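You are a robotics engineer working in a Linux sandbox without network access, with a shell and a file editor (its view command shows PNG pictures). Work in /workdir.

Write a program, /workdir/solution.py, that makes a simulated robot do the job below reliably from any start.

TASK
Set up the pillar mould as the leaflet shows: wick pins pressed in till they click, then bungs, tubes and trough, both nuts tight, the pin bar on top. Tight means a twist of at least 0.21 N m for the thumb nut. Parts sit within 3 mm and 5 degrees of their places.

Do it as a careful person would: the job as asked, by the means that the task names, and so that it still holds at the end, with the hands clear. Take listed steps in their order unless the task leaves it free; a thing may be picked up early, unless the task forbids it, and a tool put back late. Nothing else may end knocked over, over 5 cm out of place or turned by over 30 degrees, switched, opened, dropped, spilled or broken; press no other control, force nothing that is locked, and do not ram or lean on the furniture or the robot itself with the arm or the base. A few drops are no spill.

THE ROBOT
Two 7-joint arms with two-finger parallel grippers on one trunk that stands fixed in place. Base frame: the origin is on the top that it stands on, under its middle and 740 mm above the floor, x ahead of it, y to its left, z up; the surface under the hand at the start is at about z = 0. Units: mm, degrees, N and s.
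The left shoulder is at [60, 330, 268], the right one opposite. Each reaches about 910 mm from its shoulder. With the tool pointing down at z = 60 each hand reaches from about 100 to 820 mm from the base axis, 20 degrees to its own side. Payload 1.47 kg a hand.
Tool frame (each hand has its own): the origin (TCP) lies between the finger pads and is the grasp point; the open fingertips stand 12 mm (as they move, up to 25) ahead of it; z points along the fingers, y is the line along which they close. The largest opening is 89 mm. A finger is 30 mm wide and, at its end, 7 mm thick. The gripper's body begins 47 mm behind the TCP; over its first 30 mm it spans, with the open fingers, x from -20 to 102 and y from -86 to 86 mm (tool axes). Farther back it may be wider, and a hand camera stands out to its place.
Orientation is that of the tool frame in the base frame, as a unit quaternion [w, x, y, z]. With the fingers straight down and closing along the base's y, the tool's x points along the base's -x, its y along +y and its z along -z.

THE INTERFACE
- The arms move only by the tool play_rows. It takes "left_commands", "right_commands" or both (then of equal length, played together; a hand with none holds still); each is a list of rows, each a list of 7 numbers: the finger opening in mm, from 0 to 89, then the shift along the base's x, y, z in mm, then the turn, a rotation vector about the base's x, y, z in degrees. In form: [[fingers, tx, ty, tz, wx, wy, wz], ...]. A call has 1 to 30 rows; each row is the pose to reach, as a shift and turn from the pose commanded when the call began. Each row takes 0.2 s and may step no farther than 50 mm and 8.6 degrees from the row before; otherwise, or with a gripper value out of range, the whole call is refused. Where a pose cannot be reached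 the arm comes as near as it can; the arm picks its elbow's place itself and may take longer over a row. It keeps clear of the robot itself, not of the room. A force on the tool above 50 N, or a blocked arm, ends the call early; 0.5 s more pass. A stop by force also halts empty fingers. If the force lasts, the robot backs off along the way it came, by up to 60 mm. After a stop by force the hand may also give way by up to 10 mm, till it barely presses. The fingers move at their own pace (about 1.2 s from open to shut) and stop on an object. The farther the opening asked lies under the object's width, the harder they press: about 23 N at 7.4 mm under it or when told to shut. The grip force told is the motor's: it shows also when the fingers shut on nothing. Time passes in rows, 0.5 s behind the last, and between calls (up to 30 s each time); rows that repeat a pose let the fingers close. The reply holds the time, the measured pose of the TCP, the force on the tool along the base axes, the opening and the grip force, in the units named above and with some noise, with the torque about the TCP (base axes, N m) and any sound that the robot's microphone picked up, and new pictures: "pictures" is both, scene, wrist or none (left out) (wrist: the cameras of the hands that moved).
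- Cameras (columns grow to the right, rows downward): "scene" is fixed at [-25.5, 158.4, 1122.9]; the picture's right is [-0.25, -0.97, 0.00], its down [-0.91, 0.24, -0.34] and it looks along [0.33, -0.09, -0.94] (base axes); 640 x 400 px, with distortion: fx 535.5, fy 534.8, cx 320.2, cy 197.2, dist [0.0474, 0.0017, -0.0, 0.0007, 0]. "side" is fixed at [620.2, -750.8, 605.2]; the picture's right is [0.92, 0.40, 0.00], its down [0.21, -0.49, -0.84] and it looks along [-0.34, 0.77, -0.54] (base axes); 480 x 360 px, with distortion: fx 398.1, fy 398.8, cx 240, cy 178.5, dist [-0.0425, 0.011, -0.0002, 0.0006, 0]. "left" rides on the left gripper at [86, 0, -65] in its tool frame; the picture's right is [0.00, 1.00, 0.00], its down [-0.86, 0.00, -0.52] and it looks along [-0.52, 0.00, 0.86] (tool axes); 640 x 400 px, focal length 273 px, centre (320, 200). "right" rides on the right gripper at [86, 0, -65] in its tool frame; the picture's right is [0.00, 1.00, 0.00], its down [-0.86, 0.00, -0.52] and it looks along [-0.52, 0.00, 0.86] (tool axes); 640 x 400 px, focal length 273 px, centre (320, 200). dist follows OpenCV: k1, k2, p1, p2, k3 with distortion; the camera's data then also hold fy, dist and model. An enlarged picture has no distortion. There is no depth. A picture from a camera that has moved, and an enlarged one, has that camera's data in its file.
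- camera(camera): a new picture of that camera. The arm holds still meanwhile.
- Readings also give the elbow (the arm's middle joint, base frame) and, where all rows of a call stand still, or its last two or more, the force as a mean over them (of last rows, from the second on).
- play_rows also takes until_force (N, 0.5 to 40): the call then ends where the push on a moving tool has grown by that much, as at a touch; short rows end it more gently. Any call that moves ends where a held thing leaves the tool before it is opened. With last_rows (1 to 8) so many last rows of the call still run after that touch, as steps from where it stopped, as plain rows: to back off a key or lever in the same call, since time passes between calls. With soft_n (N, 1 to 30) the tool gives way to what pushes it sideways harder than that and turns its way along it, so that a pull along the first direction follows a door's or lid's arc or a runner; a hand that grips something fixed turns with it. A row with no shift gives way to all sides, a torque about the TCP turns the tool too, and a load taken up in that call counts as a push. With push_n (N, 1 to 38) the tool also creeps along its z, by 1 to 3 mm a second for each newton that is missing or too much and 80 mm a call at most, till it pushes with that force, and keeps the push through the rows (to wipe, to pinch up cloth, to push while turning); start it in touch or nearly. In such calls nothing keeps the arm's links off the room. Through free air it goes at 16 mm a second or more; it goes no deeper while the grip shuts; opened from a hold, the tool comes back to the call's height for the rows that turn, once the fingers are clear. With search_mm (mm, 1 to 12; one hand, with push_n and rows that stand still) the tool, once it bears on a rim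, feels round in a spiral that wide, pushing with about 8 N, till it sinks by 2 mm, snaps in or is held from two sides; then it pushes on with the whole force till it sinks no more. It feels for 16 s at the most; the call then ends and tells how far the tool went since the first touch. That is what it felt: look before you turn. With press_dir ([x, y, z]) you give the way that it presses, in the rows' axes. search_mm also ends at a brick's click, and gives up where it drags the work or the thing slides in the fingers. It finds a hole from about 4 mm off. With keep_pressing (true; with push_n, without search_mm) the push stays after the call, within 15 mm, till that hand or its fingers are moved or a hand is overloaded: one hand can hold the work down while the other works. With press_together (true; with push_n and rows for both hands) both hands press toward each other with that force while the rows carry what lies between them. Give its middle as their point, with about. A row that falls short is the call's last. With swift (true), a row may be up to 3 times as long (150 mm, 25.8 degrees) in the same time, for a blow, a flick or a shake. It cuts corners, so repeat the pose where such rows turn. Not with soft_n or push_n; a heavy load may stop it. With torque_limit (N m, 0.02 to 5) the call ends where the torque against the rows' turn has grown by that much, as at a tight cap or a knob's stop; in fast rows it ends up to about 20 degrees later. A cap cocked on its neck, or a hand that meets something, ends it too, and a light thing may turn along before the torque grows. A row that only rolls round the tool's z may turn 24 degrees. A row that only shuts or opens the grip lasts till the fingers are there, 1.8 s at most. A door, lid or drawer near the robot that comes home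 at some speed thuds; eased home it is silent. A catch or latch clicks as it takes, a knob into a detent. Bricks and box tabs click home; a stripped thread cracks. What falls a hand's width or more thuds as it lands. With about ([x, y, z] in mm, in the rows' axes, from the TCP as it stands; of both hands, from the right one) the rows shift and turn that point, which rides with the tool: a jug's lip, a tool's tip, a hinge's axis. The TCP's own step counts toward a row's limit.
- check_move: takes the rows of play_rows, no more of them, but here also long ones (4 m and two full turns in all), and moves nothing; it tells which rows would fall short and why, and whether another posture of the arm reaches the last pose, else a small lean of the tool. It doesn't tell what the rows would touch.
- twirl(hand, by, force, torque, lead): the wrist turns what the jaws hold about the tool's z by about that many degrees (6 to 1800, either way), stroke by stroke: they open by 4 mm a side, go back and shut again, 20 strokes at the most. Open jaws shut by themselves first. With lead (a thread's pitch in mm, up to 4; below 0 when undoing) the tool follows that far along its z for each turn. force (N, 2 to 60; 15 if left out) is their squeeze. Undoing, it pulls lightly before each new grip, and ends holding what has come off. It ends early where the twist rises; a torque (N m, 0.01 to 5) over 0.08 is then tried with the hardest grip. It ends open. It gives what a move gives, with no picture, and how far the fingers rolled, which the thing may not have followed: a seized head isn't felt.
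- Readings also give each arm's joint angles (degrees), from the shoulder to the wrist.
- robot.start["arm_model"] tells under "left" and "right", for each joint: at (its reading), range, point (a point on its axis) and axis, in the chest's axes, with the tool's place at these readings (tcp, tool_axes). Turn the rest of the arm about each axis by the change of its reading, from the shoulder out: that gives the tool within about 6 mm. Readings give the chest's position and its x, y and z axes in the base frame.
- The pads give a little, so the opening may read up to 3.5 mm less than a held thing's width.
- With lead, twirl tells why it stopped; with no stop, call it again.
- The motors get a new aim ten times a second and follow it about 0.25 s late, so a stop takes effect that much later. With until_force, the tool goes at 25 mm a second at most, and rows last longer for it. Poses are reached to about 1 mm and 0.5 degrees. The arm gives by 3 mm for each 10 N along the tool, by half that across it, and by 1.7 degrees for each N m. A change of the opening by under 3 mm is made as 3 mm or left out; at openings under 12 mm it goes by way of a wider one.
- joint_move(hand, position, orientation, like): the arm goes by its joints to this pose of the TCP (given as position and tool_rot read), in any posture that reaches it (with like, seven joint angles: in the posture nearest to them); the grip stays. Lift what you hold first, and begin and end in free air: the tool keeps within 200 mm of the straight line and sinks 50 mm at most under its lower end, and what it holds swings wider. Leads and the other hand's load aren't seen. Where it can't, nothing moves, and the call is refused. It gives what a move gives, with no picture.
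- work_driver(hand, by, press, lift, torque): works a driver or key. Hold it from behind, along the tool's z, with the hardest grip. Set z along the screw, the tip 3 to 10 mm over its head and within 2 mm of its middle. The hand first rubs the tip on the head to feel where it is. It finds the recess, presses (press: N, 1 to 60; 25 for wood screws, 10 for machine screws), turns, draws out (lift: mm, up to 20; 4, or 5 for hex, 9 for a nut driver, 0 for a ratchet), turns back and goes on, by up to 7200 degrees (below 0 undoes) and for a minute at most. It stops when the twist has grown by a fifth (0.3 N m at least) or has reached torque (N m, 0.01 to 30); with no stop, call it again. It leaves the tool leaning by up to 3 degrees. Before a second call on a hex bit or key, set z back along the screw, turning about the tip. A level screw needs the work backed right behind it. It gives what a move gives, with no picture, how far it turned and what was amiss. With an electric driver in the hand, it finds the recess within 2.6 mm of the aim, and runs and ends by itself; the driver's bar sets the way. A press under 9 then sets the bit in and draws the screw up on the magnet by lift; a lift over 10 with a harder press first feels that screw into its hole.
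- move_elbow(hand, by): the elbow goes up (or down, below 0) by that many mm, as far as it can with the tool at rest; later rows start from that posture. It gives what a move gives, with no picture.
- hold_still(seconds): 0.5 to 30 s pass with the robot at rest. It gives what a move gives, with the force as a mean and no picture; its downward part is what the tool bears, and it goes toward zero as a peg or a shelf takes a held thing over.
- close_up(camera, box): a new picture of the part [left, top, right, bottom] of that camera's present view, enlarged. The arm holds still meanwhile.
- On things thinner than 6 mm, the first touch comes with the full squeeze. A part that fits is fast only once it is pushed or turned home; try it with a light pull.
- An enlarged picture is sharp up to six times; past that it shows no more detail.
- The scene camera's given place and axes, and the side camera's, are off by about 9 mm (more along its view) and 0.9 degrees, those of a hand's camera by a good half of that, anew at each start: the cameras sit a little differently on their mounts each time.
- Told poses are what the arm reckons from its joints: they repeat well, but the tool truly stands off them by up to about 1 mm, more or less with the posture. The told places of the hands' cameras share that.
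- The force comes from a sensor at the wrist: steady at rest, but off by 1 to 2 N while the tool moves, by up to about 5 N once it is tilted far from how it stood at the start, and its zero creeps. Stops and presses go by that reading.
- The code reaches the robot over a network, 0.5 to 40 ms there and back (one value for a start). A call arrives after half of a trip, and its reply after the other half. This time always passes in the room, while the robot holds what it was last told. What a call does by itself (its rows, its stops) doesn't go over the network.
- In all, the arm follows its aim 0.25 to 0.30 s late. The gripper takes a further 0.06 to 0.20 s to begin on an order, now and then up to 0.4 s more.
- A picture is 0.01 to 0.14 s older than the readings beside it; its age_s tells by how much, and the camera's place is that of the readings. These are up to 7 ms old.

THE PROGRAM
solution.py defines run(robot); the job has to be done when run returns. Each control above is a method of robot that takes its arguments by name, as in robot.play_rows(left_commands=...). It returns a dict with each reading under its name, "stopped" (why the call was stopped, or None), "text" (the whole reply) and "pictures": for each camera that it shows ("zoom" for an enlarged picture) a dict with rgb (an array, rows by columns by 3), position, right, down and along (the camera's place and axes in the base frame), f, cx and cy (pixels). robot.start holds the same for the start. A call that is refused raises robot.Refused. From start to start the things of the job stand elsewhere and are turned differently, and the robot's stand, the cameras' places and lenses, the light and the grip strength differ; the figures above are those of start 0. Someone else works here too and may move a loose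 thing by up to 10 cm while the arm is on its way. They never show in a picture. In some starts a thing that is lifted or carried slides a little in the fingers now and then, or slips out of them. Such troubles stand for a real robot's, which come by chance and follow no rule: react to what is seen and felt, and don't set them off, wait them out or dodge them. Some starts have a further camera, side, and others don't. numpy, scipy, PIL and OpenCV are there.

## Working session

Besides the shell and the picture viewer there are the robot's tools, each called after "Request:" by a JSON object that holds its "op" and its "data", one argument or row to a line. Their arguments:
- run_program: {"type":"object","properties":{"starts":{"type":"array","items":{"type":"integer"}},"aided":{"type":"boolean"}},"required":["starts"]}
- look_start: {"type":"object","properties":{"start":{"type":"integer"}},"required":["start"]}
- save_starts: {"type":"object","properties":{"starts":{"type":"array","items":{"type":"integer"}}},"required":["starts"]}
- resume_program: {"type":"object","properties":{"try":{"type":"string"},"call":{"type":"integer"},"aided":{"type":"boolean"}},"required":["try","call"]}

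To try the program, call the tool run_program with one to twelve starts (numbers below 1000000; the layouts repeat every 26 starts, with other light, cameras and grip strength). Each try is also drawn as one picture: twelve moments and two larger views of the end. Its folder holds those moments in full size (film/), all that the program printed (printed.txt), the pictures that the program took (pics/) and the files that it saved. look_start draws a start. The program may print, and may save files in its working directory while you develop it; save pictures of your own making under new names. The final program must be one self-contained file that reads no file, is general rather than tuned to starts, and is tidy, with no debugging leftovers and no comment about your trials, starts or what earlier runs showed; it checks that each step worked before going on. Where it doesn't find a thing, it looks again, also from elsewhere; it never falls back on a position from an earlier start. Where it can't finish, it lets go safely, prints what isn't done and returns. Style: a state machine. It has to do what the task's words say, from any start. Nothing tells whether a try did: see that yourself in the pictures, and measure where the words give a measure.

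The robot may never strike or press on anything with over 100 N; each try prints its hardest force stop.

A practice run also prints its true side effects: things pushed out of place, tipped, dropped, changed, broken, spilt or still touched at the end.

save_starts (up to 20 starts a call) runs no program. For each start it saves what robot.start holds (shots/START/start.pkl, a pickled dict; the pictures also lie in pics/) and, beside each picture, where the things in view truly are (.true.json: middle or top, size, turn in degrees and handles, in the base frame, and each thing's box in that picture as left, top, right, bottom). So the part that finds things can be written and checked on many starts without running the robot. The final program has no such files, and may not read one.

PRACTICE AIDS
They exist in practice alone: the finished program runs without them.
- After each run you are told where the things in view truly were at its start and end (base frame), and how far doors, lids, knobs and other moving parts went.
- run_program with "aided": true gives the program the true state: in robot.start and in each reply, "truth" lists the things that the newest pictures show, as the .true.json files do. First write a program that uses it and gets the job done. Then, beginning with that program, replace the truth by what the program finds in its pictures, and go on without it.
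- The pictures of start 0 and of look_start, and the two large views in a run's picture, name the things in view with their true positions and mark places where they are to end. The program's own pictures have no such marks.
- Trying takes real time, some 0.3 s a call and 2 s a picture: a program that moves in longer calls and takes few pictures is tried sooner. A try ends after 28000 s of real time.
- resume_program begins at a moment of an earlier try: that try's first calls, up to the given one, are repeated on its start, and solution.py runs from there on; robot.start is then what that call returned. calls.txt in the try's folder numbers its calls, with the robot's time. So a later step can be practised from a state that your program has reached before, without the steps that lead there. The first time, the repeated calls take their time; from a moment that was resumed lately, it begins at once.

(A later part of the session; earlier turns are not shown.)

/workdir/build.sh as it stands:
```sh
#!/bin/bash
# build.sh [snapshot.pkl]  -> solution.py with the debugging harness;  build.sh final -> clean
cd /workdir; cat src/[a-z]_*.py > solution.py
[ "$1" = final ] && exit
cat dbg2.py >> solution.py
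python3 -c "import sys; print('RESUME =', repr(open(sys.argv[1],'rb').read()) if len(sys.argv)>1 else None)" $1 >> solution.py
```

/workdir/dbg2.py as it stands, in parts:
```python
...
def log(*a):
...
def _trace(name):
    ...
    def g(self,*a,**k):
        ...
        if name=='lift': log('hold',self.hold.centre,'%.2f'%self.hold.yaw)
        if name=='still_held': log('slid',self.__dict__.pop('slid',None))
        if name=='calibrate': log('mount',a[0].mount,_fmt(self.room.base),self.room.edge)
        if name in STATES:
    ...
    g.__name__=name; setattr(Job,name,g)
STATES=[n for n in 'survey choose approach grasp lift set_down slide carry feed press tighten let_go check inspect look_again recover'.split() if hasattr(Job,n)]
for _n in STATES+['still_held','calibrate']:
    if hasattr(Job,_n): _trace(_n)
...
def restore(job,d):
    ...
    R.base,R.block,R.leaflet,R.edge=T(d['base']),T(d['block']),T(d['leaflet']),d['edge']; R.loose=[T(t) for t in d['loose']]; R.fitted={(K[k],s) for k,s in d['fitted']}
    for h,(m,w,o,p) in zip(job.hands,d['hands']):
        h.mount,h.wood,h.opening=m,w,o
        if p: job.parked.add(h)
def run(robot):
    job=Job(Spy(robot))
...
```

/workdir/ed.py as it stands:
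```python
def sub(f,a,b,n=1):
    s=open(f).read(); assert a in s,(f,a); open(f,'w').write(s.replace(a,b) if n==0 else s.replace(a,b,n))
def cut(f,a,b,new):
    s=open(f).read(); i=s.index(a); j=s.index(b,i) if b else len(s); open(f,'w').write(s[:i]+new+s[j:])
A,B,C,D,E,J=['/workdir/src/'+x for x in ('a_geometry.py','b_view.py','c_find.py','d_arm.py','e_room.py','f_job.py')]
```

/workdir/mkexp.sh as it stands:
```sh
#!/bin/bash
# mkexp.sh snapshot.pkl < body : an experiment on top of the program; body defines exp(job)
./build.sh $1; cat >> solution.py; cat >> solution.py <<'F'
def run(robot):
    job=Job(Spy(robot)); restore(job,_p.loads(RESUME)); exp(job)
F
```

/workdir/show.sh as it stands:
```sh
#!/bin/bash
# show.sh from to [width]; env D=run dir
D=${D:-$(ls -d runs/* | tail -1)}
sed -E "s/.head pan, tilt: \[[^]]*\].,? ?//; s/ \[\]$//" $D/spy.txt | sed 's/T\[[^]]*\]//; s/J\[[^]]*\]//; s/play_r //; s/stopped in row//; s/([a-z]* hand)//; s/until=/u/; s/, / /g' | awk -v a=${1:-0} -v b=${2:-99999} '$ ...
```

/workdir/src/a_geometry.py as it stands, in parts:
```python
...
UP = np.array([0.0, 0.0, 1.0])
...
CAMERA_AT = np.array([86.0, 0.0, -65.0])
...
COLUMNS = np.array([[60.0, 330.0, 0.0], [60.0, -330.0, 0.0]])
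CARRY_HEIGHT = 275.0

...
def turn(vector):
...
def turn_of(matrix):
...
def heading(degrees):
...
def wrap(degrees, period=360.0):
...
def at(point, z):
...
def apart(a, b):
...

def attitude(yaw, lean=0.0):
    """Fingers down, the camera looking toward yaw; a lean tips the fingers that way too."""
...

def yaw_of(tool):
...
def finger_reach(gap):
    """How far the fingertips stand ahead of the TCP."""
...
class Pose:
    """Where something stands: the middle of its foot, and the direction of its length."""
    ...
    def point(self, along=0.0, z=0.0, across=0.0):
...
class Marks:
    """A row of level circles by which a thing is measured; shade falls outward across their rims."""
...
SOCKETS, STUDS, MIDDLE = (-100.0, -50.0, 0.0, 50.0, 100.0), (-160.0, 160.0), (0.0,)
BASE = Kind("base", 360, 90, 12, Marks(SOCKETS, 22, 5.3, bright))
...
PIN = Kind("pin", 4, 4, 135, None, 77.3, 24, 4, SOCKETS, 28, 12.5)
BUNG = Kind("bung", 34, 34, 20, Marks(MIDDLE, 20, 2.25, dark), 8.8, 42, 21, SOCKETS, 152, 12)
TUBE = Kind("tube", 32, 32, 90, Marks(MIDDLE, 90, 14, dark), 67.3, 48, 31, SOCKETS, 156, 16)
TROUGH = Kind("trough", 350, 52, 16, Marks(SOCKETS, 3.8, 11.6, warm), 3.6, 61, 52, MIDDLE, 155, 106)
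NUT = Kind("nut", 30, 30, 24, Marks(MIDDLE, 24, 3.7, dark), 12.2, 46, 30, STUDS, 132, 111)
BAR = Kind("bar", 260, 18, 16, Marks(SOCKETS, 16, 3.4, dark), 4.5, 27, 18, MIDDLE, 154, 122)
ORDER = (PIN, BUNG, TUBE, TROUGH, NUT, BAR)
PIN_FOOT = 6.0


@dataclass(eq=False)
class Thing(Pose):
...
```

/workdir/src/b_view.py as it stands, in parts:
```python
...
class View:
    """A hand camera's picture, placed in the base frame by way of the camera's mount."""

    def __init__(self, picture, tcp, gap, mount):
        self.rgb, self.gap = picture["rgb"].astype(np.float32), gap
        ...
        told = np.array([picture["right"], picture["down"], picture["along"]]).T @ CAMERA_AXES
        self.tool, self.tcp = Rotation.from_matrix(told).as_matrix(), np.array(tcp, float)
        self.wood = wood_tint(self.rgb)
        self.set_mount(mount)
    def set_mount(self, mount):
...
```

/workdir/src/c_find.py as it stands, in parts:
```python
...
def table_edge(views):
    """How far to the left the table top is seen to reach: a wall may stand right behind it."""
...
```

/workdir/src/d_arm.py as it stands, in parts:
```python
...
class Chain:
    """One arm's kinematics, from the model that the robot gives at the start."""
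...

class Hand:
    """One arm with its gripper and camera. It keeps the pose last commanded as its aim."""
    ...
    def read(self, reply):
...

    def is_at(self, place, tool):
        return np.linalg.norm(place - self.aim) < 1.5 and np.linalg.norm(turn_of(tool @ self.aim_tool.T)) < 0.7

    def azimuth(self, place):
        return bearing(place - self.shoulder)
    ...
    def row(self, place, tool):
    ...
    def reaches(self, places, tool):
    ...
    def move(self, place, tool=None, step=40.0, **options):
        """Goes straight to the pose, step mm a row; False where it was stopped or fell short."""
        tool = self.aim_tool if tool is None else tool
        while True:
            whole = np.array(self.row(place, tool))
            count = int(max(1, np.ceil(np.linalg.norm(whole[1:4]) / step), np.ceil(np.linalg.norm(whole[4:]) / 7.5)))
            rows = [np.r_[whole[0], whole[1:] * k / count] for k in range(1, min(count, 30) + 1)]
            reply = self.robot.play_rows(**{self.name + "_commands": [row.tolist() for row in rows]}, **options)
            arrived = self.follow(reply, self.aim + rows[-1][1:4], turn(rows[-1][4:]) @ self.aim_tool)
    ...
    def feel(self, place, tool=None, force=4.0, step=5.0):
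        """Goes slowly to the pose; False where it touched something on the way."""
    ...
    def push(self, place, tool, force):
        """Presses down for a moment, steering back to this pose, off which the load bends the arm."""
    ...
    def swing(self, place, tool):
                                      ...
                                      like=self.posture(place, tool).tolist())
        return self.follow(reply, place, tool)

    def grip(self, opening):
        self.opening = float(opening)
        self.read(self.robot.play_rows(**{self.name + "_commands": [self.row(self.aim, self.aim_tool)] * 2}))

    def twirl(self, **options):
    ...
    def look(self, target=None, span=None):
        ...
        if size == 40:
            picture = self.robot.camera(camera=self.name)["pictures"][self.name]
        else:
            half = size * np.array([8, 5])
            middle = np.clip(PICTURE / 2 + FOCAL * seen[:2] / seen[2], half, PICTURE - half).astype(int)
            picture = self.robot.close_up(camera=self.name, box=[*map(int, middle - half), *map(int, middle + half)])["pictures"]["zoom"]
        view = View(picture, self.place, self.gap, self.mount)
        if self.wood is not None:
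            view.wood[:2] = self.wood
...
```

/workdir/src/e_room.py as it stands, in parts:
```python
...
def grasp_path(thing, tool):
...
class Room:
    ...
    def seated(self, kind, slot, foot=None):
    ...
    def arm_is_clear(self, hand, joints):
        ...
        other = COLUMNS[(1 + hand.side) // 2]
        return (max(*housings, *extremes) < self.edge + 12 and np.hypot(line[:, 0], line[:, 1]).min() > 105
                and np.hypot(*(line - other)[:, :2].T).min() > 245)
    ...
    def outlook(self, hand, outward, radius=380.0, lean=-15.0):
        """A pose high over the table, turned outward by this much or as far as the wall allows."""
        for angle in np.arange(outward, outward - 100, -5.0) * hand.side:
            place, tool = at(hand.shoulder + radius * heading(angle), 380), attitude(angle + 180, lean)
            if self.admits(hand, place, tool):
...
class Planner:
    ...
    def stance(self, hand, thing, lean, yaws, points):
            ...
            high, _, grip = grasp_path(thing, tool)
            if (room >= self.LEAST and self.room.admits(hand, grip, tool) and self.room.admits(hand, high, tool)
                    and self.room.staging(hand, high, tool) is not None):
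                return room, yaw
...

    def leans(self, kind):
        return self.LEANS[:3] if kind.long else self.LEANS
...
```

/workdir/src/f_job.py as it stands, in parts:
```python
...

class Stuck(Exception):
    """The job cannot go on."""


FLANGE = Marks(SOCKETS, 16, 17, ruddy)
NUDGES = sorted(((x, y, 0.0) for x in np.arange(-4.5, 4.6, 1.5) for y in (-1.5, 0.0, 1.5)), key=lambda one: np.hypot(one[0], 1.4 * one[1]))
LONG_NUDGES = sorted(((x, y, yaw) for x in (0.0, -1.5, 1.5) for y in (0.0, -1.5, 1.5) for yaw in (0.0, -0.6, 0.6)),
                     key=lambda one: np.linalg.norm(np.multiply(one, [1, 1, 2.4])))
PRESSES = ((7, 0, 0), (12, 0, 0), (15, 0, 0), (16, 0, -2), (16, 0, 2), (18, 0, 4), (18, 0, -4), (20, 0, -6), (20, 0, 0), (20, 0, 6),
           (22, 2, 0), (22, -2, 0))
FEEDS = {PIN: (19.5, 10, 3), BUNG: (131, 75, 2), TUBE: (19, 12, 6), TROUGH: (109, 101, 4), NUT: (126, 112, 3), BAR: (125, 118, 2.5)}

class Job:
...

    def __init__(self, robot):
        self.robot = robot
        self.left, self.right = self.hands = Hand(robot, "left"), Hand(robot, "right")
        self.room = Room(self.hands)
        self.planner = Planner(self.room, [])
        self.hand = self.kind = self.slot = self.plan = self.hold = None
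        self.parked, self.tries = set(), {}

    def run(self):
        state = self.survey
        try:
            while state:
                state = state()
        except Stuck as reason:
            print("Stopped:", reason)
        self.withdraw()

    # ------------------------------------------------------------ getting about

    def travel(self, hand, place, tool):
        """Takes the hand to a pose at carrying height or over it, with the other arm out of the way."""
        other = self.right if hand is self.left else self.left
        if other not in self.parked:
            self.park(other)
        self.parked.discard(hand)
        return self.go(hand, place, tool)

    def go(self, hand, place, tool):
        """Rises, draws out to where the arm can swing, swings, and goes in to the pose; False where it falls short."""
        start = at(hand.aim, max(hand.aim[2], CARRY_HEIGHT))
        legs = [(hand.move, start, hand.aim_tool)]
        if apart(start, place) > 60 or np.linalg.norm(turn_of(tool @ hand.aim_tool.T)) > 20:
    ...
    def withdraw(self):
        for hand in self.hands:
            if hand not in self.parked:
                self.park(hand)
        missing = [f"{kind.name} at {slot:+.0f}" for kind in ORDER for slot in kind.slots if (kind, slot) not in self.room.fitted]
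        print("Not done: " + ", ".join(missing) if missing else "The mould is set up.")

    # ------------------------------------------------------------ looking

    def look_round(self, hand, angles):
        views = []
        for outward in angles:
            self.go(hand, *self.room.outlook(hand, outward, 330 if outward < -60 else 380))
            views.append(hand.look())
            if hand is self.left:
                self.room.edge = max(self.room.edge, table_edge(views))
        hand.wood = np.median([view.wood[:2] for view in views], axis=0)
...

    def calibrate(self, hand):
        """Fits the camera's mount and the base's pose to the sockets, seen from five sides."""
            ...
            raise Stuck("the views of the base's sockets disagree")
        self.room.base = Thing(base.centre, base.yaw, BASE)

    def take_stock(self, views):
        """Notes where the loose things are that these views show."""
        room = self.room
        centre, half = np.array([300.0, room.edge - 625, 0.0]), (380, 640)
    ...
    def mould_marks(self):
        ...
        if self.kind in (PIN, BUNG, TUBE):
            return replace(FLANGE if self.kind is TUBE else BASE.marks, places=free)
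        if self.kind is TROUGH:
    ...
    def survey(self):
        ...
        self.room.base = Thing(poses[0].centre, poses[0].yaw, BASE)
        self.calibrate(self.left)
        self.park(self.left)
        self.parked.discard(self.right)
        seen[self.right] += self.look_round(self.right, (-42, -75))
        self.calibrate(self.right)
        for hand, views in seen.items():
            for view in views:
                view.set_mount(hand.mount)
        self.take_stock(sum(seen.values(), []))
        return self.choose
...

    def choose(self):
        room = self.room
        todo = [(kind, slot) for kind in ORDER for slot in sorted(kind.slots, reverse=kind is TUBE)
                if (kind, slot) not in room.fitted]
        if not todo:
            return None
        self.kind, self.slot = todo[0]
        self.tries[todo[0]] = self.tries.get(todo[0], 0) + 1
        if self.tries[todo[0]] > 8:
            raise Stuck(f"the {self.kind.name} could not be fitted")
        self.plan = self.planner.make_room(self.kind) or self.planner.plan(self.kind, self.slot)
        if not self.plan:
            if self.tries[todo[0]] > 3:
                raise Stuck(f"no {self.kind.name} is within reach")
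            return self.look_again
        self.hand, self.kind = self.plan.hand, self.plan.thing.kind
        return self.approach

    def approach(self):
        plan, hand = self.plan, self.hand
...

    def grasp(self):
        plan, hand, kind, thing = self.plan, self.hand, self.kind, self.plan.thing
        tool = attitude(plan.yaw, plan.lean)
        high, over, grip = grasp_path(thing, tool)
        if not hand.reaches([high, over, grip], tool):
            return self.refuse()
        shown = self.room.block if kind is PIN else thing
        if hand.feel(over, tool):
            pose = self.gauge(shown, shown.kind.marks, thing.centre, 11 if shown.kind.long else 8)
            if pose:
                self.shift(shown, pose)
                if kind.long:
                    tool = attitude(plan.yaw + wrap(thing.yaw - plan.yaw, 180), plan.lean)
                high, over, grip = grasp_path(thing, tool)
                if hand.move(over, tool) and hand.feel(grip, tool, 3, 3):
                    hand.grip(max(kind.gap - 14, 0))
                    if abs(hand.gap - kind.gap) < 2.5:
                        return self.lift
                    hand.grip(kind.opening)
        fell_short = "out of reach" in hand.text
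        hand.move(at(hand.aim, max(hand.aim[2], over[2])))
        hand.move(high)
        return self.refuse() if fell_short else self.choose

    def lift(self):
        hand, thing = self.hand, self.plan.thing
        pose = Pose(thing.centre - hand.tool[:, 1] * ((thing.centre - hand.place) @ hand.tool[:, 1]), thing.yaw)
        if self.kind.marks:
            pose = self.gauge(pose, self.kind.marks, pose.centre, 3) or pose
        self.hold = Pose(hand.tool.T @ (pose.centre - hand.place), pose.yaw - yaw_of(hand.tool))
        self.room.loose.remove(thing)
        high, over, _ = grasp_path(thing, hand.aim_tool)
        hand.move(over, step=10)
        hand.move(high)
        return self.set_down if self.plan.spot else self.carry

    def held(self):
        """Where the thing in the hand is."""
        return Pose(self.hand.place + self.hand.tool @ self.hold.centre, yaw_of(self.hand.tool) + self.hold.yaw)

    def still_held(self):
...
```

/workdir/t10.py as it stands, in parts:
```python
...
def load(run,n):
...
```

```bash
cd /workdir && for s in 30 34 46; do D=runs/031_start$s ./show.sh 50 140 120 | grep -E "push_|SNAP|snap|TOUCH" | sed "s/'hardest press[^']*'//; s/press=\[0 0 -1\]//" | head -9; done; python3 - <<'F'
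import json
print(open('/workdir/runs/031_start30/calls.txt').read()[:600])
F
ls runs/031_start30/pics | head -4; cat runs/031_start30/pics/$(ls runs/031_start30/pics | grep json | sed -n 20p) | head -c 900
```

```text
72 r u3 t116.9 [337.5 -192.9 115.3] F[0.5 0.1 0.5]  g3.8  [' 10 : TOUCH']
73 r push_=7  t118.3 [338.2 -192.2 115.3] F[-0.9 -0.5 6.3]  g3.8 
74 r push_=12  t119.6 [338.5 -192.3 115.1] F[-1.8 0.2 11.7]  g3.8 
75 r push_=15  t121.0 [338.1 -191.6 114.0] F[-2.6 2.9 13.4]  g3.8  ['heard: snap']
99 l u3 t164.5 [338.7 -140.7 121.5] F[-0.5 0.5 -0.2]  g3.8  [' 7 : TOUCH']
100 l push_=7  t165.9 [340.5 -141.7 115.2] F[-2.6 3.2 8.2]  g3.8 
101 l push_=12  t167.2 [340.3 -141.2 115.0] F[-3.0 2.6 10.9]  g3.8 
102 l push_=15  t168.6 [339.3 -141.3 114.2] F[-3.8 4.9 16.2]  g3.8  ['heard: snap']
125 l u3 t211.5 [337.6 -90.2 122.7] F[-0.1 0.5 -0.3]  g3.8  [' 7 : TOUCH']
72 l u3 t125.4 [292.2 -64.2 115.7] F[-0.5 -0.1 0.3]  g4.0  [' 10 : TOUCH']
73 l push_=7  t126.8 [292.8 -66.3 115.5] F[-1.1 0.2 6.4]  g4.0 
74 l push_=12  t128.1 [293.1 -67.1 115.1] F[-0.5 -0.9 11.0]  g4.0 
75 l push_=15  t129.5 [291.1 -64.2 111.6] F[-2.2 1.6 14.5]  g4.0  ['heard: snap']
98 l u3 t170.6 [295.9 -11.6 122.2] F[0.1 -0.2 -0.6]  g4.0  [' 6 : TOUCH']
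101 l u3 t173.7 [295.9 -10.8 123.1] F[-0.3 -0.3 -0.2]  g4.0  [' 5 : TOUCH']
104 l u3 t177.6 [294.7 -12.9 115.6] F[0.0 -0.1 0.3]  g4.0  [' 9 : TOUCH']
105 l push_=7  t179.0 [295.9 -13.2 115.4] F[-1.2 0.9 7.8]  g4.0 
106 l push_=12  t180.4 [295.5 -13.1 115.3] F[-1.6 0.3 10.8]  g4.0 
69 r u3 t120.8 [437.4 -31.2 29.9] F[0.6 0.1 0.4]  g18.0  [' 17 : TOUCH']
91 l u3 t160.8 [325.8 -97.9 115.4] F[-0.2 0.0 0.9]  g4.0  [' 10 : TOUCH']
92 l push_=7  t162.2 [327.0 -99.8 115.0] F[-0.3 0.6 7.7]  g4.0 
93 l push_=12  t163.6 [326.5 -100.0 114.9] F[0.6 0.2 11.7]  g4.0 
94 l push_=15  t164.9 [325.5 -97.3 112.5] F[0.1 1.5 13.9]  g4.0  ['heard: snap']
117 l u3 t204.7 [329.8 -48.9 115.1] F[0.4 -0.1 0.7]  g4.0  [' 10 : TOUCH']
118 l push_=7  t206.1 [330.3 -50.1 114.9] F[-0.4 0.4 6.6]  g4.0 
119 l push_=12  t207.4 [330.6 -50.6 114.7] F[-0.3 0.3 11.0]  g4.0 
120 l push_=15  t208.8 [329.9 -48.9 112.9] F[-1.2 1.2 13.1]  g4.0  ['heard: snap']
1 1.3 s play_rows
2 4.7 s joint_move
3 4.7 s camera
4 6.5 s joint_move
5 6.5 s camera
6 8.3 s joint_move
7 8.3 s camera
8 11.7 s joint_move
9 11.7 s camera
10 13.3 s joint_move
11 13.3 s camera
12 14.1 s play_rows
13 14.1 s camera
14 16.3 s joint_move
15 16.3 s camera
16 17.9 s joint_move
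17 18.6 s play_rows
18 18.6 s camera
19 21.6 s play_rows
20 23.8 s joint_move
21 25.4 s play_rows
22 25.4 s close_up
23 28.8 s play_rows
24 28.8 s close_up
25 32.2 s play_rows
26 32.2 s close_up
27 35.6 s play_rows
28 35.6 s close_up
29 37.4 s play_rows
30 39.8 s play_rows
31 39.8 s close_up
32 41.1 s play_ro
000_left.json
000_left.png
000_right.json
000_right.png
{"position": [412.7, -93.7, 344.6], "right": [0.5594, -0.8289, -0.0018], "down": [-0.7085, -0.4793, 0.5181], "along": [-0.4302, -0.2886, -0.8554], "f": 389.7, "cx": 320.0, "cy": 285.7, "age_s": 0.126}
```

```bash
cd /workdir && cp -r src src_v1 && python3 - <<'F'
from ed import *
sub(A,'CARRY_HEIGHT = 275.0','CARRY_HEIGHT = 285.0')
sub(A,'12.2, 46, 30, STUDS','12.2, 46, 29, STUDS')
sub(A,'PIN_FOOT = 6.0','''PIN_FOOT = 6.0
TIPS = Marks(SOCKETS, 147, 1.0, bright)
FLANGES = Marks(SOCKETS, 16, 17, ruddy)''')
sub(B,'def __init__(self, picture, tcp, gap, mount):','def __init__(self, picture, gap, mount):')
sub(B,'''        self.tool, self.tcp = Rotation.from_matrix(told).as_matrix(), np.array(tcp, float)
''','''        self.tool = Rotation.from_matrix(told).as_matrix()
        self.tcp = picture["position"] - self.tool @ CAMERA_AT
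''')
cut(D,'class Hand:','    def is_at(self','''class Slipped(Exception):
    """The held thing has left the fingers."""


class Hand:
    """One arm with its gripper and camera. It keeps the pose last commanded as its aim."""

    def __init__(self, robot, name, sounds):
        self.robot, self.name, self.side = robot, name, 1 if name == "left" else -1
        self.chain = Chain(robot.start, name)
        self.shoulder = at(self.chain.points[0], 0)
        self.mount, self.wood, self.opening, self.loaded, self.sounds = np.zeros(6), None, 89.0, False, sounds
        self.read(robot.start)
        self.aim, self.aim_tool = self.place, self.tool

    def read(self, reply):
        w, x, y, z = reply[self.name + "_tool_rot"]
        self.place, self.tool = np.array(reply[self.name + "_position"], float), Rotation.from_quat([x, y, z, w]).as_matrix()
        self.joints, self.gap = np.array(reply[self.name + "_joint angles"], float), reply[self.name + "_finger_gap"]
        self.stopped, self.text = reply["stopped"], reply["text"]
        self.touched = "as much as was asked" in self.text
        self.sounds += re.findall(r"\\w+", " ".join(re.findall(r"heard: (.*)", self.text)))
        if self.loaded and ("left the tool" in self.text or self.gap < self.opening + 1.5):
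            self.aim, self.aim_tool, self.loaded = self.place, self.tool, False
            raise Slipped

    def follow(self, reply, place, tool, straight=True):
        """Takes in the reply to a move toward this pose, and tells whether the hand got there.

        The motors ignore the last millimetre of a move, so only a miss across its way corrects the aim.
        """
        way = place - self.aim
        self.read(reply)
        miss, twist = self.place - place, turn_of(self.tool @ tool.T)
        short = way * (miss @ way) / max(way @ way, 1.0)
        arrived = not self.stopped and np.linalg.norm(miss) < 4 and np.linalg.norm(twist) < 2
        if arrived:
            trust = 0.6 * (straight and np.linalg.norm(way) > 5)
            self.aim, self.aim_tool = place + trust * (miss - short), turn(trust * twist) @ tool
        elif self.touched and np.linalg.norm(twist) < 2:
            self.aim, self.aim_tool = place + short, tool
        else:
            self.aim, self.aim_tool = self.place, self.tool
        return arrived

''')
sub(D,'''        return self.follow(reply, place, tool)

    def grip''','''        return self.follow(reply, place, tool, straight=False)

    def grip''')
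sub(D,'''        self.opening = float(opening)
''','''        self.opening, self.loaded = float(opening), False
''')
sub(D,'''            picture = self.robot.camera(camera=self.name)["pictures"][self.name]
''','''            reply = self.robot.camera(camera=self.name)
''')
sub(D,'''            picture = self.robot.close_up(camera=self.name, box=[*map(int, middle - half), *map(int, middle + half)])["pictures"]["zoom"]
        view = View(picture, self.place, self.gap, self.mount)
''','''            reply = self.robot.close_up(camera=self.name, box=[*map(int, middle - half), *map(int, middle + half)])
        self.read(reply)
        view = View(reply["pictures"][self.name if size == 40 else "zoom"], self.gap, self.mount)
''')
sub(E,'< self.edge + 12 and','< self.edge + 8 and')
sub(E,'''        for angle in np.arange(outward, outward - 100, -5.0) * hand.side:
''','''        for angle in sorted(range(-80, 75, 5), key=lambda angle: abs(angle - outward)):
            angle *= hand.side
''')
sub(E,'''turned outward by this much or as far as the wall allows''','''turned outward by this much or as nearly as the room allows''')
sub(E,'''            if (room >= self.LEAST and self.room.admits(hand, grip, tool) and self.room.admits(hand, high, tool)
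''','''            if (room >= self.LEAST and all(self.room.admits(hand, place, tool) for place in (grip, high, (grip + high) / 2))
''')
F
python3 - <<'F'
import pickle,numpy as np
from scipy.spatial.transform import Rotation as R
for s in (0,1,2):
    st=pickle.load(open(f'/workdir/shots/{s}/start.pkl','rb'))
    for h in ('left','right'):
        w,x,y,z=st[h+'_tool_rot']; print(R.from_quat([x,y,z,w]).as_matrix().T@(np.array(st['pictures'][h]['position'])-st[h+'_position']))
F
./build.sh; python3 t7.py 1 4 15 2>&1 | tail
```

```text
[ 87.96824786   1.07606825 -64.97606825]
[ 86.23182674  -0.53182674 -65.82673635]
[ 84.9   1.2 -64.8]
[ 8.67318616e+01 -8.26100565e-02 -6.59268334e+01]
[ 87.93432133   1.04853136 -64.62426568]
[ 86.23125534  -0.47233126 -65.92766874]
Traceback (most recent call last):
  File "/workdir/t7.py", line 16, in <module>
    J=room_of(s); R=J.room; out=[]; t=time.time()
  File "/workdir/t7.py", line 5, in room_of
    T=truth(s); st=pickle.load(open(f'shots/{s}/start.pkl','rb')); J=Job(FR(st)); R=J.room
                                                                     ~~~^^^^^^^^
  File "/workdir/src/f_job.py", line 21, in __init__
    self.left, self.right = self.hands = Hand(robot, "left"), Hand(robot, "right")
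                                         ~~~~^^^^^^^^^^^^^^^
TypeError: Hand.__init__() missing 1 required positional argument: 'sounds'
```

```bash
cd /workdir && python3 - <<'F'
from ed import *
sub(B,'def __init__(self, picture, gap, mount):','def __init__(self, picture, tcp, gap, mount):')
sub(B,'''        self.tool = Rotation.from_matrix(told).as_matrix()
        self.tcp = picture["position"] - self.tool @ CAMERA_AT
''','''        self.tool, self.tcp = Rotation.from_matrix(told).as_matrix(), np.array(tcp, float)
''')
sub(D,'else "zoom"], self.gap, self.mount)','else "zoom"], self.place, self.gap, self.mount)')
F
python3 - <<'F'
import pickle,glob,json,numpy as np
from dv import *
D='runs/031_start30'
P=sorted(glob.glob(D+'/pics/*.json')); V=sorted(glob.glob(D+'/v*.pkl')); P=[p for p in P if '/000_' not in p and 'true' not in p]
print(len(P),len(V),P[:3])
for p,v in list(zip(P,V))[::9]:
    d=json.load(open(p)); v=pickle.load(open(v,'rb')); print(p[-14:],v['tcp'],v['tool'].T@(np.array(d['position'])-v['tcp']))
F
```

```text
142 142 ['runs/031_start30/pics/003_right.json', 'runs/031_start30/pics/006_right.json', 'runs/031_start30/pics/008_right.json']
003_right.json [ 427.2 -231.4  380.6] [ 89.05   0.87 -64.87]
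/028_zoom.json [342.1 -36.8 174.9] [ 88.23   1.42 -64.69]
/058_zoom.json [ 339.4 -141.9  174.8] [ 87.63  -0.18 -64.67]
/118_zoom.json [ 339.1 -139.5  180.1] [ 85.52  -2.29 -64.84]
/190_zoom.json [338.2 -40.9 179.6] [ 84.73   1.79 -65.35]
/257_zoom.json [452.   41.1  64.3] [ 87.81   0.61 -65.09]
/295_zoom.json [ 337.5 -141.2  187.1] [ 84.99   1.85 -64.78]
/336_zoom.json [404.7 410.   63.8] [ 84.46  -0.8  -64.86]
/382_zoom.json [310.2 331.6 275.1] [ 83.89  -0.36 -64.92]
/421_zoom.json [339.5   8.7 274.6] [ 88.06   0.87 -64.8 ]
/459_zoom.json [ 528.  -532.8  275.1] [ 88.95   0.49 -65.32]
/500_zoom.json [ 108.4 -110.2  274.8] [ 88.97   0.57 -64.72]
/545_zoom.json [ 239.5 -387.4  129.2] [ 88.37   0.54 -65.05]
/590_zoom.json [ 338.3 -189.5  189.9] [ 87.99   0.79 -65.08]
/629_zoom.json [ 393.8 -386.7   36.5] [ 88.92   0.67 -65.23]
/688_zoom.json [339.7  69.3 190. ] [ 88.41   0.81 -64.88]
```

```bash
cd /workdir && python3 - <<'F'
from ed import *
sub(J,'FLANGE = Marks(SOCKETS, 16, 17, ruddy)\n','')
sub(J,'replace(FLANGE if','replace(FLANGES if')
sub(J,'BUNG: (131, 75, 2)','BUNG: (120, 86, 2)')
cut(J,'    def __init__(self, robot):','    # ------------------------------------------------------------ getting about','''    def __init__(self, robot):
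        self.robot, self.sounds = robot, []
        self.left, self.right = self.hands = Hand(robot, "left", self.sounds), Hand(robot, "right", self.sounds)
        self.room = Room(self.hands)
        self.planner = Planner(self.room, [])
        self.hand = self.kind = self.slot = self.plan = self.hold = self.target = None
        self.parked, self.tries = set(), {}

    def run(self):
        state = self.survey
        while state:
            try:
                state = state()
            except Slipped:
                state = self.recover
            except Stuck as reason:
                print("Stopped:", reason)
                state = None
        self.withdraw()

    def count(self, step, most):
        """Counts the tries at a step, and gives up after too many."""
        self.tries[step] = self.tries.get(step, 0) + 1
        if self.tries[step] > most:
            raise Stuck(f"{step} did not work")

    def unlatched(self):
        """How many of the pins that clicked home have been heard to spring out again."""
        return sum(kind is PIN for kind, _ in self.room.fitted) - self.sounds.count("snap") + self.sounds.count("pop")

''')
sub(J,'self.room.edge = max(self.room.edge, table_edge(views))','self.room.edge = max(self.room.edge, table_edge(views) - 12 * (self.room.base is None))')
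sub(J,'''        self.calibrate(self.left)
        self.park(self.left)
        self.parked.discard(self.right)
        seen[self.right] += self.look_round(self.right, (-42, -75))
        self.calibrate(self.right)
        for hand, views in seen.items():
            for view in views:
                view.set_mount(hand.mount)
''','''        self.calibrate(self.left, seen[self.left])
        self.room.edge = table_edge(seen[self.left])
        self.park(self.left)
        self.parked.discard(self.right)
        seen[self.right] += self.look_round(self.right, (-42, -75))
        self.calibrate(self.right, seen[self.right])
''')
sub(J,'def calibrate(self, hand):','def calibrate(self, hand, earlier):')
sub(J,'''        self.room.base = Thing(base.centre, base.yaw, BASE)

''','''        self.room.base = Thing(base.centre, base.yaw, BASE)
        for view in earlier:
            view.set_mount(hand.mount)

''')
sub(J,'''            if hand is self.left:
                self.room.edge = max(self.room.edge, table_edge(views) - 12 * (self.room.base is None))''','''            if hand is self.left and not self.room.base:
                self.room.edge = max(self.room.edge, table_edge(views) - 12)''')
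cut(J,'    def choose(self):','    def approach(self):','''    def choose(self):
        room = self.room
        if self.unlatched() > 0:
            return self.reseat
        todo = [(kind, slot) for kind in ORDER for slot in sorted(kind.slots, reverse=kind is TUBE)
                if (kind, slot) not in room.fitted]
        if not todo:
            return None
        self.kind, self.slot = todo[0]
        self.count(f"fitting the {self.kind.name} at {self.slot:+.0f}", 16)
        self.plan = self.planner.make_room(self.kind) or self.planner.plan(self.kind, self.slot)
        if not self.plan:
            self.count(f"finding a {self.kind.name} within reach for {self.slot:+.0f}", 3)
            return self.look_again
        self.hand, self.kind = self.plan.hand, self.plan.thing.kind
        return self.approach

''')
cut(J,'    def grasp(self):','def run(robot):','''    def grasp(self):
        plan, hand, kind, thing = self.plan, self.hand, self.kind, self.plan.thing
        tool = attitude(plan.yaw, plan.lean)
        high, over, grip = grasp_path(thing, tool)
        if not hand.reaches([high, over, grip], tool):
            return self.refuse()
        shown = self.room.block if kind is PIN else thing
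        if hand.feel(at(over, BUNG.height + VANTAGE) if kind is BUNG and not plan.lean else over, tool):
            pose = self.gauge(shown, shown.kind.marks, thing.centre, 11 if shown.kind.long else 8)
            if pose:
                self.shift(shown, pose)
                if kind.long:
                    tool = attitude(plan.yaw + wrap(thing.yaw - plan.yaw, 180), plan.lean)
                high, over, grip = grasp_path(thing, tool)
                if hand.feel(over, tool) and hand.feel(grip, tool, 3, 3):
                    if kind is BUNG: self.gauge(thing, kind.marks, thing.centre, 3)  # DEBUG
                    hand.grip(max(kind.gap - 14, 0))
                    if abs(hand.gap - kind.gap) < 2.8:
                        return self.lift
                    hand.grip(kind.opening)
        hindered = "out of reach" in hand.text or "was blocked" in hand.text
        hand.move(at(hand.aim, max(hand.aim[2], over[2])))
        hand.move(high)
        return self.refuse() if hindered else self.choose

    def lift(self):
        hand, thing = self.hand, self.plan.thing
        pose = Pose(thing.centre - hand.tool[:, 1] * ((thing.centre - hand.place) @ hand.tool[:, 1]), thing.yaw)
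        seen = self.kind.marks and self.gauge(pose, self.kind.marks, pose.centre, 3)
        if seen and self.kind is BUNG and not self.plan.lean:
            seen.centre += crossing(hand.eye(), seen.point(z=BUNG.height), pose.centre, hand.tool[:, 0])
        pose = seen or pose
        self.hold = Pose(hand.tool.T @ (pose.centre - hand.place), pose.yaw - yaw_of(hand.tool))
        self.room.loose.remove(thing)
        hand.loaded = True
        high, over, _ = grasp_path(thing, hand.aim_tool)
        hand.move(over, step=10)
        hand.move(high)
        return self.set_down if self.plan.spot else self.carry

    def held(self):
        """Where the thing in the hand is."""
        return Pose(self.hand.place + self.hand.tool @ self.hold.centre, yaw_of(self.hand.tool) + self.hold.yaw)

    def has_slid(self):
        """Whether the held thing's marks show that it has moved in the fingers."""
        pose = self.held()
        if self.kind is PIN:
            self.hand.look(pose.centre, 30)  # DEBUG
            return False
        seen = self.gauge(pose, self.kind.marks, pose.centre, 6)
        return not seen or apart(seen.centre, pose.centre) > 1.3 or abs(wrap(seen.yaw - pose.yaw)) > 0.6

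    def set_down(self):
        """Stands the held thing on the table: on the spot that was planned, or else where it came from."""
        plan, hand = self.plan, self.hand
        for spot, yaw in ((plan.spot, plan.end_yaw), (plan.thing, plan.yaw))[not plan.spot:]:
            tool = attitude(yaw, plan.lean)
            high, over, grip = grasp_path(spot, tool)
            if self.travel(hand, high, tool) and hand.reaches([over, grip], tool):
                if hand.feel(over + 20 * UP):
                    hand.feel(at(over, (spot.centre - tool @ self.hold.centre)[2] - 4), force=3, step=2)
                if hand.touched:
                    self.room.loose.append(Thing(at(self.held().centre, 0), self.held().yaw, self.kind))
                    hand.grip(self.kind.opening)
                    hand.move(at(hand.aim, hand.aim[2] + over[2] - grip[2]))
                    hand.move(high)
                    return self.choose
                hand.move(high)
            self.planner.refused.append((hand, plan.lean, spot.centre, yaw))
        raise Stuck(f"the {self.kind.name} cannot be set down")

    def over_slot(self, foot):
        """The pose of the tool that holds the part over its place with its foot at this height."""
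        yaw = self.plan.end_yaw
        if self.kind.long:
            yaw += wrap(self.target.yaw - self.hold.yaw - yaw, 180)
        tool = attitude(yaw, self.plan.lean)
        return at(self.target.centre, foot) - tool @ self.hold.centre, tool

    def carry(self):
        """Takes the part over its place, and measures that place afresh."""
        hand, kind, base = self.hand, self.kind, self.room.base
        self.target = self.room.seated(kind, self.slot, 0.0)
        place, tool = self.over_slot(kind.above)
        aside = (16 + 1.3 * kind.width) * heading(wrap(base.yaw + 90, 180)) * kind.long
        if not self.travel(hand, at(place + aside, CARRY_HEIGHT), tool):
            raise Stuck("the mould is out of reach")
        if not kind.long:
            hand.feel(at(place, TIPS.z + VANTAGE if kind is BUNG else max(place[2], 190)), tool)
        if self.has_slid():
            return self.set_down
        if not self.check_base():
            raise Stuck("the mould is not to be made out")
        self.target = self.room.seated(kind, self.slot, 0.0)
        if kind in (BUNG, BAR):
            self.target = self.gauge(self.target, replace(TIPS, places=kind.marks.places), self.target.centre, 2.5) or self.target
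        return self.feed

    def feed(self):
        """Lowers the part into its place, feeling round for it where it meets an edge."""
        hand, kind = self.hand, self.kind
        through, bottom, force = FEEDS[kind]
        if kind.long:
            place, level = self.over_slot(kind.above)
            hand.move(at(place, hand.aim[2]), level)
        for number, (along, across, yaw) in enumerate(LONG_NUDGES if kind.long else NUDGES):
            place, level = self.over_slot(kind.above)
            top, tool = Pose(place, yaw_of(level)).point(along, 0, across), turn([0, 0, yaw]) @ level
            hand.move(at(top, hand.aim[2]), tool)
            if hand.feel(top, tool):
                hand.move(top, tool)
                if kind is BUNG:  # DEBUG
                    hand.feel(top - (kind.above - 126) * UP, tool, force, 3)  # DEBUG
                    self.gauge(self.target, replace(TIPS, places=MIDDLE), self.target.centre, 2.5)  # DEBUG
                if kind is not TUBE or hand.feel(top - (kind.above - bottom - 26) * UP, tool, force):
                    hand.feel(top - (kind.above - bottom) * UP, tool, force, 2 if kind is not BUNG else 3)
                if self.held().centre[2] < through:
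                    return {PIN: self.press, NUT: self.tighten}.get(kind, self.let_go)
            early = hand.aim[2] > top[2] - 2
            hand.move(at(hand.aim, max(top[2], hand.aim[2] + 14 * early)), step=15)
            if kind is PIN and (early or number % 6 == 1):
                self.sound_out_pin()
            elif kind is not PIN and self.has_slid():
                break
        if kind is PIN:
            raise Stuck("the pin does not go in")
        hand.move(at(hand.aim, CARRY_HEIGHT))
        return self.set_down

    def sound_out_pin(self):
        """Finds how far the held pin stands out of the fingers by touching the base with it."""
        hand = self.hand
        start = hand.aim
        beside = start + 20 * heading(self.room.base.yaw + 90)
        hand.feel(beside + 8 * UP)
        if not hand.feel(beside - (self.held().centre[2] + 4) * UP, force=3, step=2.5):
            self.hold.centre = self.hold.centre + hand.tool.T @ UP * (BASE.height - self.held().centre[2])
        hand.move(at(beside, self.over_slot(PIN.above)[0][2]))

    def press(self):
        """Presses the pin home till it clicks, rocking it about its foot where it stands askew."""
        hand, foot = self.hand, at(self.target.centre, PIN.seat)
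        tool = self.over_slot(PIN.seat)[1]
        hand.loaded = False
        for force, *angles in PRESSES:
            rock = turn(np.array(angles) @ heading(yaw_of(tool) + np.array([0, 90])))
            hand.push(foot - rock @ tool @ self.hold.centre, rock @ tool, force)
            if self.unlatched() < 0:
                break
        return self.let_go

    def tighten(self):
        hand = self.hand
        hand.grip(NUT.opening - 4)
        hand.move(at(hand.aim, 159))
        for _ in range(12):
            hand.twirl(by=720, force=15, torque=0.3, lead=1.5)
            if "rose to the torque" in hand.text:
                return self.let_go
            hand.move(at(hand.aim, max(hand.aim[2], 153.5)))
        raise Stuck("the nut does not tighten")

    def let_go(self):
        hand = self.hand
        if hand.opening < self.kind.gap + 8:
            hand.grip(self.kind.opening)
        self.room.fitted.add((self.kind, self.slot))
        hand.move(at(hand.aim, max(hand.aim[2] + 20, 190)), step=20)
        seat = self.room.seated(self.kind, self.slot)
        if self.kind.marks:
            self.gauge(seat, self.kind.marks, seat.centre, 12)
        hand.move(at(hand.aim, CARRY_HEIGHT))
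        return self.choose

    def reseat(self):
        """Presses the pins on their tips, the likeliest first, till the one that sprang out clicks again."""
        self.count("pressing the pins home", 8)
        slots = [slot for kind, slot in self.room.fitted if kind is PIN]
        for slot in sorted(slots, key=lambda slot: abs(slot - self.slot)):
            if self.unlatched() > 0:
                self.press_tip(slot)
        return self.choose

    def press_tip(self, slot):
        """Presses one pin down with the end of a finger, steering its tip over its socket."""
        socket = self.room.seated(PIN, slot, 0.0)
        hand, yaw = self.planner.above(socket)
        tool = attitude(yaw)
        finger = 4.0 * tool[:, 1] + finger_reach(0) * UP
        self.travel(hand, at(socket.centre, CARRY_HEIGHT), tool)
        hand.grip(0)
        hand.feel(at(socket.centre, TIPS.z + VANTAGE))
        tip = self.gauge(socket, replace(TIPS, places=MIDDLE), socket.centre, 12) or socket
        hand.move(at(tip.centre, TIPS.z + 12) + finger)
        if not hand.feel(at(tip.centre, TIPS.z - 3) + finger, force=1.5, step=1) and hand.touched:
            before = self.unlatched()
            for force in (3, 9, 15, 18, 22):
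                hand.push(socket.centre + finger, tool, force)
                if self.unlatched() < before:
                    break
        hand.move(at(hand.aim, hand.aim[2] + 10), step=5)
        hand.move(at(hand.aim, CARRY_HEIGHT))

    def recover(self):
        raise Stuck(f"the {self.kind.name} slipped out")


''')
sub(J,'PRESSES = ','VANTAGE = 95.0     # the TCP\'s height over a mark that has to be measured finely\nPRESSES = ')
sub(A,'def attitude(','''def crossing(eye, point, other, normal):
    """The shift along the line of sight that brings the point into the plane through the other."""
    shift = (point - eye) * ((other - point) @ normal) / ((point - eye) @ normal)
    return shift * min(1.0, 2.5 / max(np.linalg.norm(shift), 1e-6))


def attitude(''')
sub(D,'    def azimuth(self','''    def eye(self):
        return self.place + self.tool @ (CAMERA_AT + self.mount[:3])

    def azimuth(self''')
sub(E,'    def leans(self, kind):','''    def above(self, pose):
        """The hand and yaw with which to work straight over this place on the mould."""
        for hand in sorted(self.room.hands, key=lambda hand: abs(apart(pose.centre, hand.shoulder) - 380)):
            for yaw in hand.azimuth(pose.centre) + np.array([180, 150, 210, 120, 240]):
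                if all(self.room.admits(hand, at(pose.centre, z), attitude(yaw)) for z in (170, CARRY_HEIGHT)):
                    return hand, yaw
        raise Stuck("the mould is out of reach")

    def leans(self, kind):''')
sub(J,'''class Stuck(Exception):
    """The job cannot go on."""


''','')
sub(D,'class Slipped(Exception):','''class Stuck(Exception):
    """The job cannot go on."""


class Slipped(Exception):''')
sub(J,'''        for hand in self.hands:
            if hand not in self.parked:
                self.park(hand)
''','''        for hand in self.hands:
            try:
                if hand.loaded:
                    hand.loaded = False
                    hand.feel(at(hand.aim, 25), force=3)
                    hand.grip(self.kind.opening)
                if hand not in self.parked:
                    self.park(hand)
            except Stuck as reason:
                print("Stopped:", reason)
''')
s=open('dbg2.py').read()
s=s.replace("        if name=='still_held': log('slid',self.__dict__.pop('slid',None))\n","        if name=='has_slid' and r: log('NOTE slid')\n        if name=='press_tip': log('NOTE tip',a[0])\n").replace("['still_held','calibrate']","['has_slid','press_tip','sound_out_pin','calibrate']").replace("look_again recover'","look_again recover reseat'")
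s=s.replace("        if name=='calibrate'","        if name=='sound_out_pin': log('NOTE out %.1f'%np.linalg.norm(self.hold.centre))\n        if name=='calibrate'")
s=s.replace("    for h,(m,w,o,p) in zip(job.hands","    job.sounds+=['snap']*sum(k=='pin' for k,s in d['fitted'])\n    for h,(m,w,o,p) in zip(job.hands")
open('dbg2.py','w').write(s)
F
./build.sh; python3 t7.py 1 4 15 2>&1 | tail
```

```text
1 pi: r r r-15 l-30 l-30|bu: r r l l l|tu: r r r r-15>93 r r-15>75 r|tr: r|nu: r r|ba: r 10s
4 pi: l-15 r-15/10 l+15 l-30 l-30|bu: l r l l l-30>126 l|tu: r r r r-15>57 r r-15>71 r|tr: r|nu:|ba: r 18s
15 pi: r r r-15 l-30 l-30|bu: r r l l l-15>84 l|tu: BARr/3>107 r r r r r-15>110 r|tr: r|nu:|ba: r 12s
```

```bash
cd /workdir && python3 - <<'F'
from ed import *
sub(D,'''        tool = self.aim_tool if tool is None else tool
        while True:
            whole = np.array(self.row(place, tool))
''','''        tool = self.aim_tool if tool is None else tool
        while True:
            whole = np.array(self.row(place, tool))
            if np.abs(whole[1:]).max() < 0.12:
                return True
''')
F
./mkexp.sh runs/031_start30/s0214.pkl <<'F'
def until(job,cond,state=None):
    state=state or job.choose
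    while state and not (state==job.choose and cond()):
        try: state=state()
        except Slipped: state=job.recover
def exp(job):
    h=job.left; R=job.room; rb=job.robot; R.edge=524
    until(job,lambda:(BUNG,50.0) in R.fitted)
    for slot,side in ((100.0,0),(0.0,6),(-50.0,-7)):
        tool=attitude(R.base.yaw+30); p=R.base.point(slot,140)
        job.travel(h,at(p,285),tool); h.grip(24); h.feel(p,tool); h.grip(0); log('slot',slot)
        h.feel(p+2.5*UP,force=8,step=1); h.move(h.aim+side*tool[:,1]+UP); h.grip(24); h.move(at(h.aim,200)); log('unl',job.unlatched())
        job.slot=slot; job.reseat(); log('unl',job.unlatched())
F
```

```text
(no output)
```

Request:
{"op": "resume_program", "data": {
  "try": "runs/031_start30",
  "call": 214,
  "aided": true
}}

```text
start 30: the program crashed; ended at 349 s after 5 calls; force stops 0; side effects: none; picture: runs/034_start30/film.png
truly, at the start (base frame, mm): mould base middle [339.0, -92.0, 63.0], turned -90.0 degrees; bung middle [405.0, 411.0, 10.0], turned -57.0 degrees; mould tube middle [482.0, -349.0, 45.0], turned 12.0 degrees; bung middle [452.0, 41.0, 10.0], turned 121.0 degrees; mould tube middle [107.0, -135.0, 45.0], turned 14.0 degrees; bung middle [456.0, 102.0, 10.0], turned -89.0 degrees; mould tube middle [238.0, -386.0, 45.0], turned -45.0 degrees; bung middle [381.0, 137.0, 10.0], turned -175.0 degrees; mould tube middle [344.0, -331.0, 45.0], turned 22.0 degrees; bung middle [185.0, 335.0, 10.0], turned 151.0 degrees; mould tube middle [526.0, -534.0, 45.0], turned 16.0 degrees; pouring trough middle [227.0, -148.0, 8.0], turned -91.0 degrees; pin bar middle [448.0, -180.0, 8.0], turned -103.0 degrees; wick pin middle [203.0, 236.0, 74.0], turned 56.0 degrees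; wick pin middle [180.0, 202.0, 74.0], turned 56.0 degrees; wick pin middle [159.0, 166.0, 74.0], turned 56.0 degrees
truly, at the end (base frame, mm): mould base middle [339.0, -92.0, 63.0], turned -90.0 degrees; bung middle [405.0, 411.0, 10.0], turned -57.0 degrees; mould tube middle [482.0, -349.0, 45.0], turned 12.0 degrees; bung middle [452.0, 41.0, 10.0], turned 121.0 degrees; mould tube middle [107.0, -135.0, 45.0], turned 14.0 degrees; bung middle [456.0, 102.0, 10.0], turned -89.0 degrees; mould tube middle [238.0, -386.0, 45.0], turned -45.0 degrees; bung middle [381.0, 137.0, 10.0], turned -175.0 degrees; mould tube middle [344.0, -331.0, 45.0], turned 22.0 degrees; bung middle [185.0, 335.0, 10.0], turned 151.0 degrees; mould tube middle [526.0, -534.0, 45.0], turned 16.0 degrees; pouring trough middle [227.0, -148.0, 8.0], turned -91.0 degrees; pin bar middle [448.0, -180.0, 8.0], turned -103.0 degrees; wick pin middle [339.0, -92.0, 80.0], turned 153.0 degrees; wick pin middle [339.0, -42.0, 80.0], turned 152.0 degrees; wick pin middle [339.0, 8.0, 80.0], turned 178.0 degrees
Traceback (most recent call last):
  File "solution.py", line 1400, in run
    job=Job(Spy(robot)); restore(job,_p.loads(RESUME)); exp(job)
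                                                        ~~~^^^^^
  File "solution.py", line 1393, in exp
    until(job,lambda:(BUNG,50.0) in R.fitted)
    ~~~~~^^^^^^^^^^^^^^^^^^^^^^^^^^^^^^^^^^^^
  File "solution.py", line 1389, in until
    try: state=state()
               ~~~~~^^
  File "solution.py", line 1352, in g
    r=f(self,*a,**k); P=self.plan
  File "solution.py", line 1090, in approach
    if not self.sight(shown):
           ~~~~~~~~~~^^^^^^^
  File "solution.py", line 1003, in sight
    view = self.hand.look(thing.point(z=thing.kind.height), 125 + thing.kind.length / 3)
  File "solution.py", line 1337, in _look2
    v=_look(self,*a,**k); d=dict(v.__dict__); d['rgb']=cv2.imencode('.jpg',v.rgb[...,::-1].astype('u1'),[1,96,cv2.IMWRITE_JPEG_SAMPLING_FACTOR,0x111111])[1].tobytes()
  File "solution.py", line 598, in look
    self.read(reply)
    ~~~~~~~~~^^^^^^^
  File "solution.py", line 498, in read
    w, x, y, z = reply[self.name + "_tool_rot"]
                 ~~~~~^^^^^^^^^^^^^^^^^^^^^^^^^
KeyError: 'right_tool_rot'
```

```bash
cd /workdir && python3 - <<'F'
from ed import *
sub(D,'        self.read(reply)\n        view = View(','        view = View(')
sub(D,'''        return self.follow(reply, place, tool, straight=False)
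''','''        if not reply["stopped"]:
            self.read(reply)
            reply = self.robot.hold_still(seconds=0.5)
        return self.follow(reply, place, tool, straight=False)
''')
F
cat > until.txt <<'F'
def until(job,cond,state=None):
    state=state or job.choose
    while state and not (state==job.choose and cond()):
        try: state=state()
        except Slipped: state=job.recover
F
sed -i 's|^./build.sh $1; cat >> solution.py;|./build.sh $1; cat until.txt >> solution.py; tee last_exp.txt >> solution.py;|' mkexp.sh
./mkexp.sh runs/031_start30/s0214.pkl <<'F'
def exp(job):
    h=job.left; R=job.room; rb=job.robot; R.edge=524
    until(job,lambda:(BUNG,50.0) in R.fitted)
    for slot,side in ((100.0,0),(0.0,6),(-50.0,-7)):
        tool=attitude(R.base.yaw+30); p=R.base.point(slot,140)
        job.travel(h,at(p,285),tool); h.grip(24); h.feel(p,tool); h.grip(0); log('slot',slot)
        h.feel(p+2.5*UP,force=8,step=1); h.move(h.aim+side*tool[:,1]+UP); h.grip(24); h.move(at(h.aim,200)); log('unl',job.unlatched())
        job.slot=slot; job.reseat(); log('unl',job.unlatched())
F
```

```text
(no output)
```

Request:
{"op": "resume_program", "data": {
  "try": "runs/031_start30",
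  "call": 214,
  "aided": true
}}

```text
start 30: the program ran to its end; ended at 866 s after 354 calls; force stops 0; side effects: none; picture: runs/035_start30/film.png
truly, at the start (base frame, mm): mould base middle [339.0, -92.0, 63.0], turned -90.0 degrees; bung middle [405.0, 411.0, 10.0], turned -57.0 degrees; mould tube middle [482.0, -349.0, 45.0], turned 12.0 degrees; bung middle [452.0, 41.0, 10.0], turned 121.0 degrees; mould tube middle [107.0, -135.0, 45.0], turned 14.0 degrees; bung middle [456.0, 102.0, 10.0], turned -89.0 degrees; mould tube middle [238.0, -386.0, 45.0], turned -45.0 degrees; bung middle [381.0, 137.0, 10.0], turned -175.0 degrees; mould tube middle [344.0, -331.0, 45.0], turned 22.0 degrees; bung middle [185.0, 335.0, 10.0], turned 151.0 degrees; mould tube middle [526.0, -534.0, 45.0], turned 16.0 degrees; pouring trough middle [227.0, -148.0, 8.0], turned -91.0 degrees; pin bar middle [448.0, -180.0, 8.0], turned -103.0 degrees; wick pin middle [203.0, 236.0, 74.0], turned 56.0 degrees; wick pin middle [180.0, 202.0, 74.0], turned 56.0 degrees; wick pin middle [159.0, 166.0, 74.0], turned 56.0 degrees
truly, at the end (base frame, mm): mould base middle [339.0, -92.0, 63.0], turned -90.0 degrees; bung middle [340.0, -42.0, 22.0], turned -136.0 degrees; mould tube middle [482.0, -349.0, 45.0], turned 12.0 degrees; bung middle [338.0, -192.0, 22.0], turned 120.0 degrees; mould tube middle [107.0, -135.0, 45.0], turned 14.0 degrees; bung middle [339.0, -142.0, 22.0], turned -100.0 degrees; mould tube middle [238.0, -386.0, 45.0], turned -45.0 degrees; bung middle [338.0, -92.0, 22.0], turned 70.0 degrees; mould tube middle [344.0, -331.0, 45.0], turned 22.0 degrees; bung middle [185.0, 335.0, 10.0], turned 151.0 degrees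; mould tube middle [526.0, -534.0, 45.0], turned 16.0 degrees; pouring trough middle [227.0, -148.0, 8.0], turned -91.0 degrees; pin bar middle [448.0, -180.0, 8.0], turned -103.0 degrees; wick pin middle [340.0, -94.0, 81.0], turned 163.0 degrees; wick pin middle [339.0, -42.0, 80.0], turned 141.0 degrees; wick pin middle [339.0, 8.0, 80.0], turned -179.0 degrees
```

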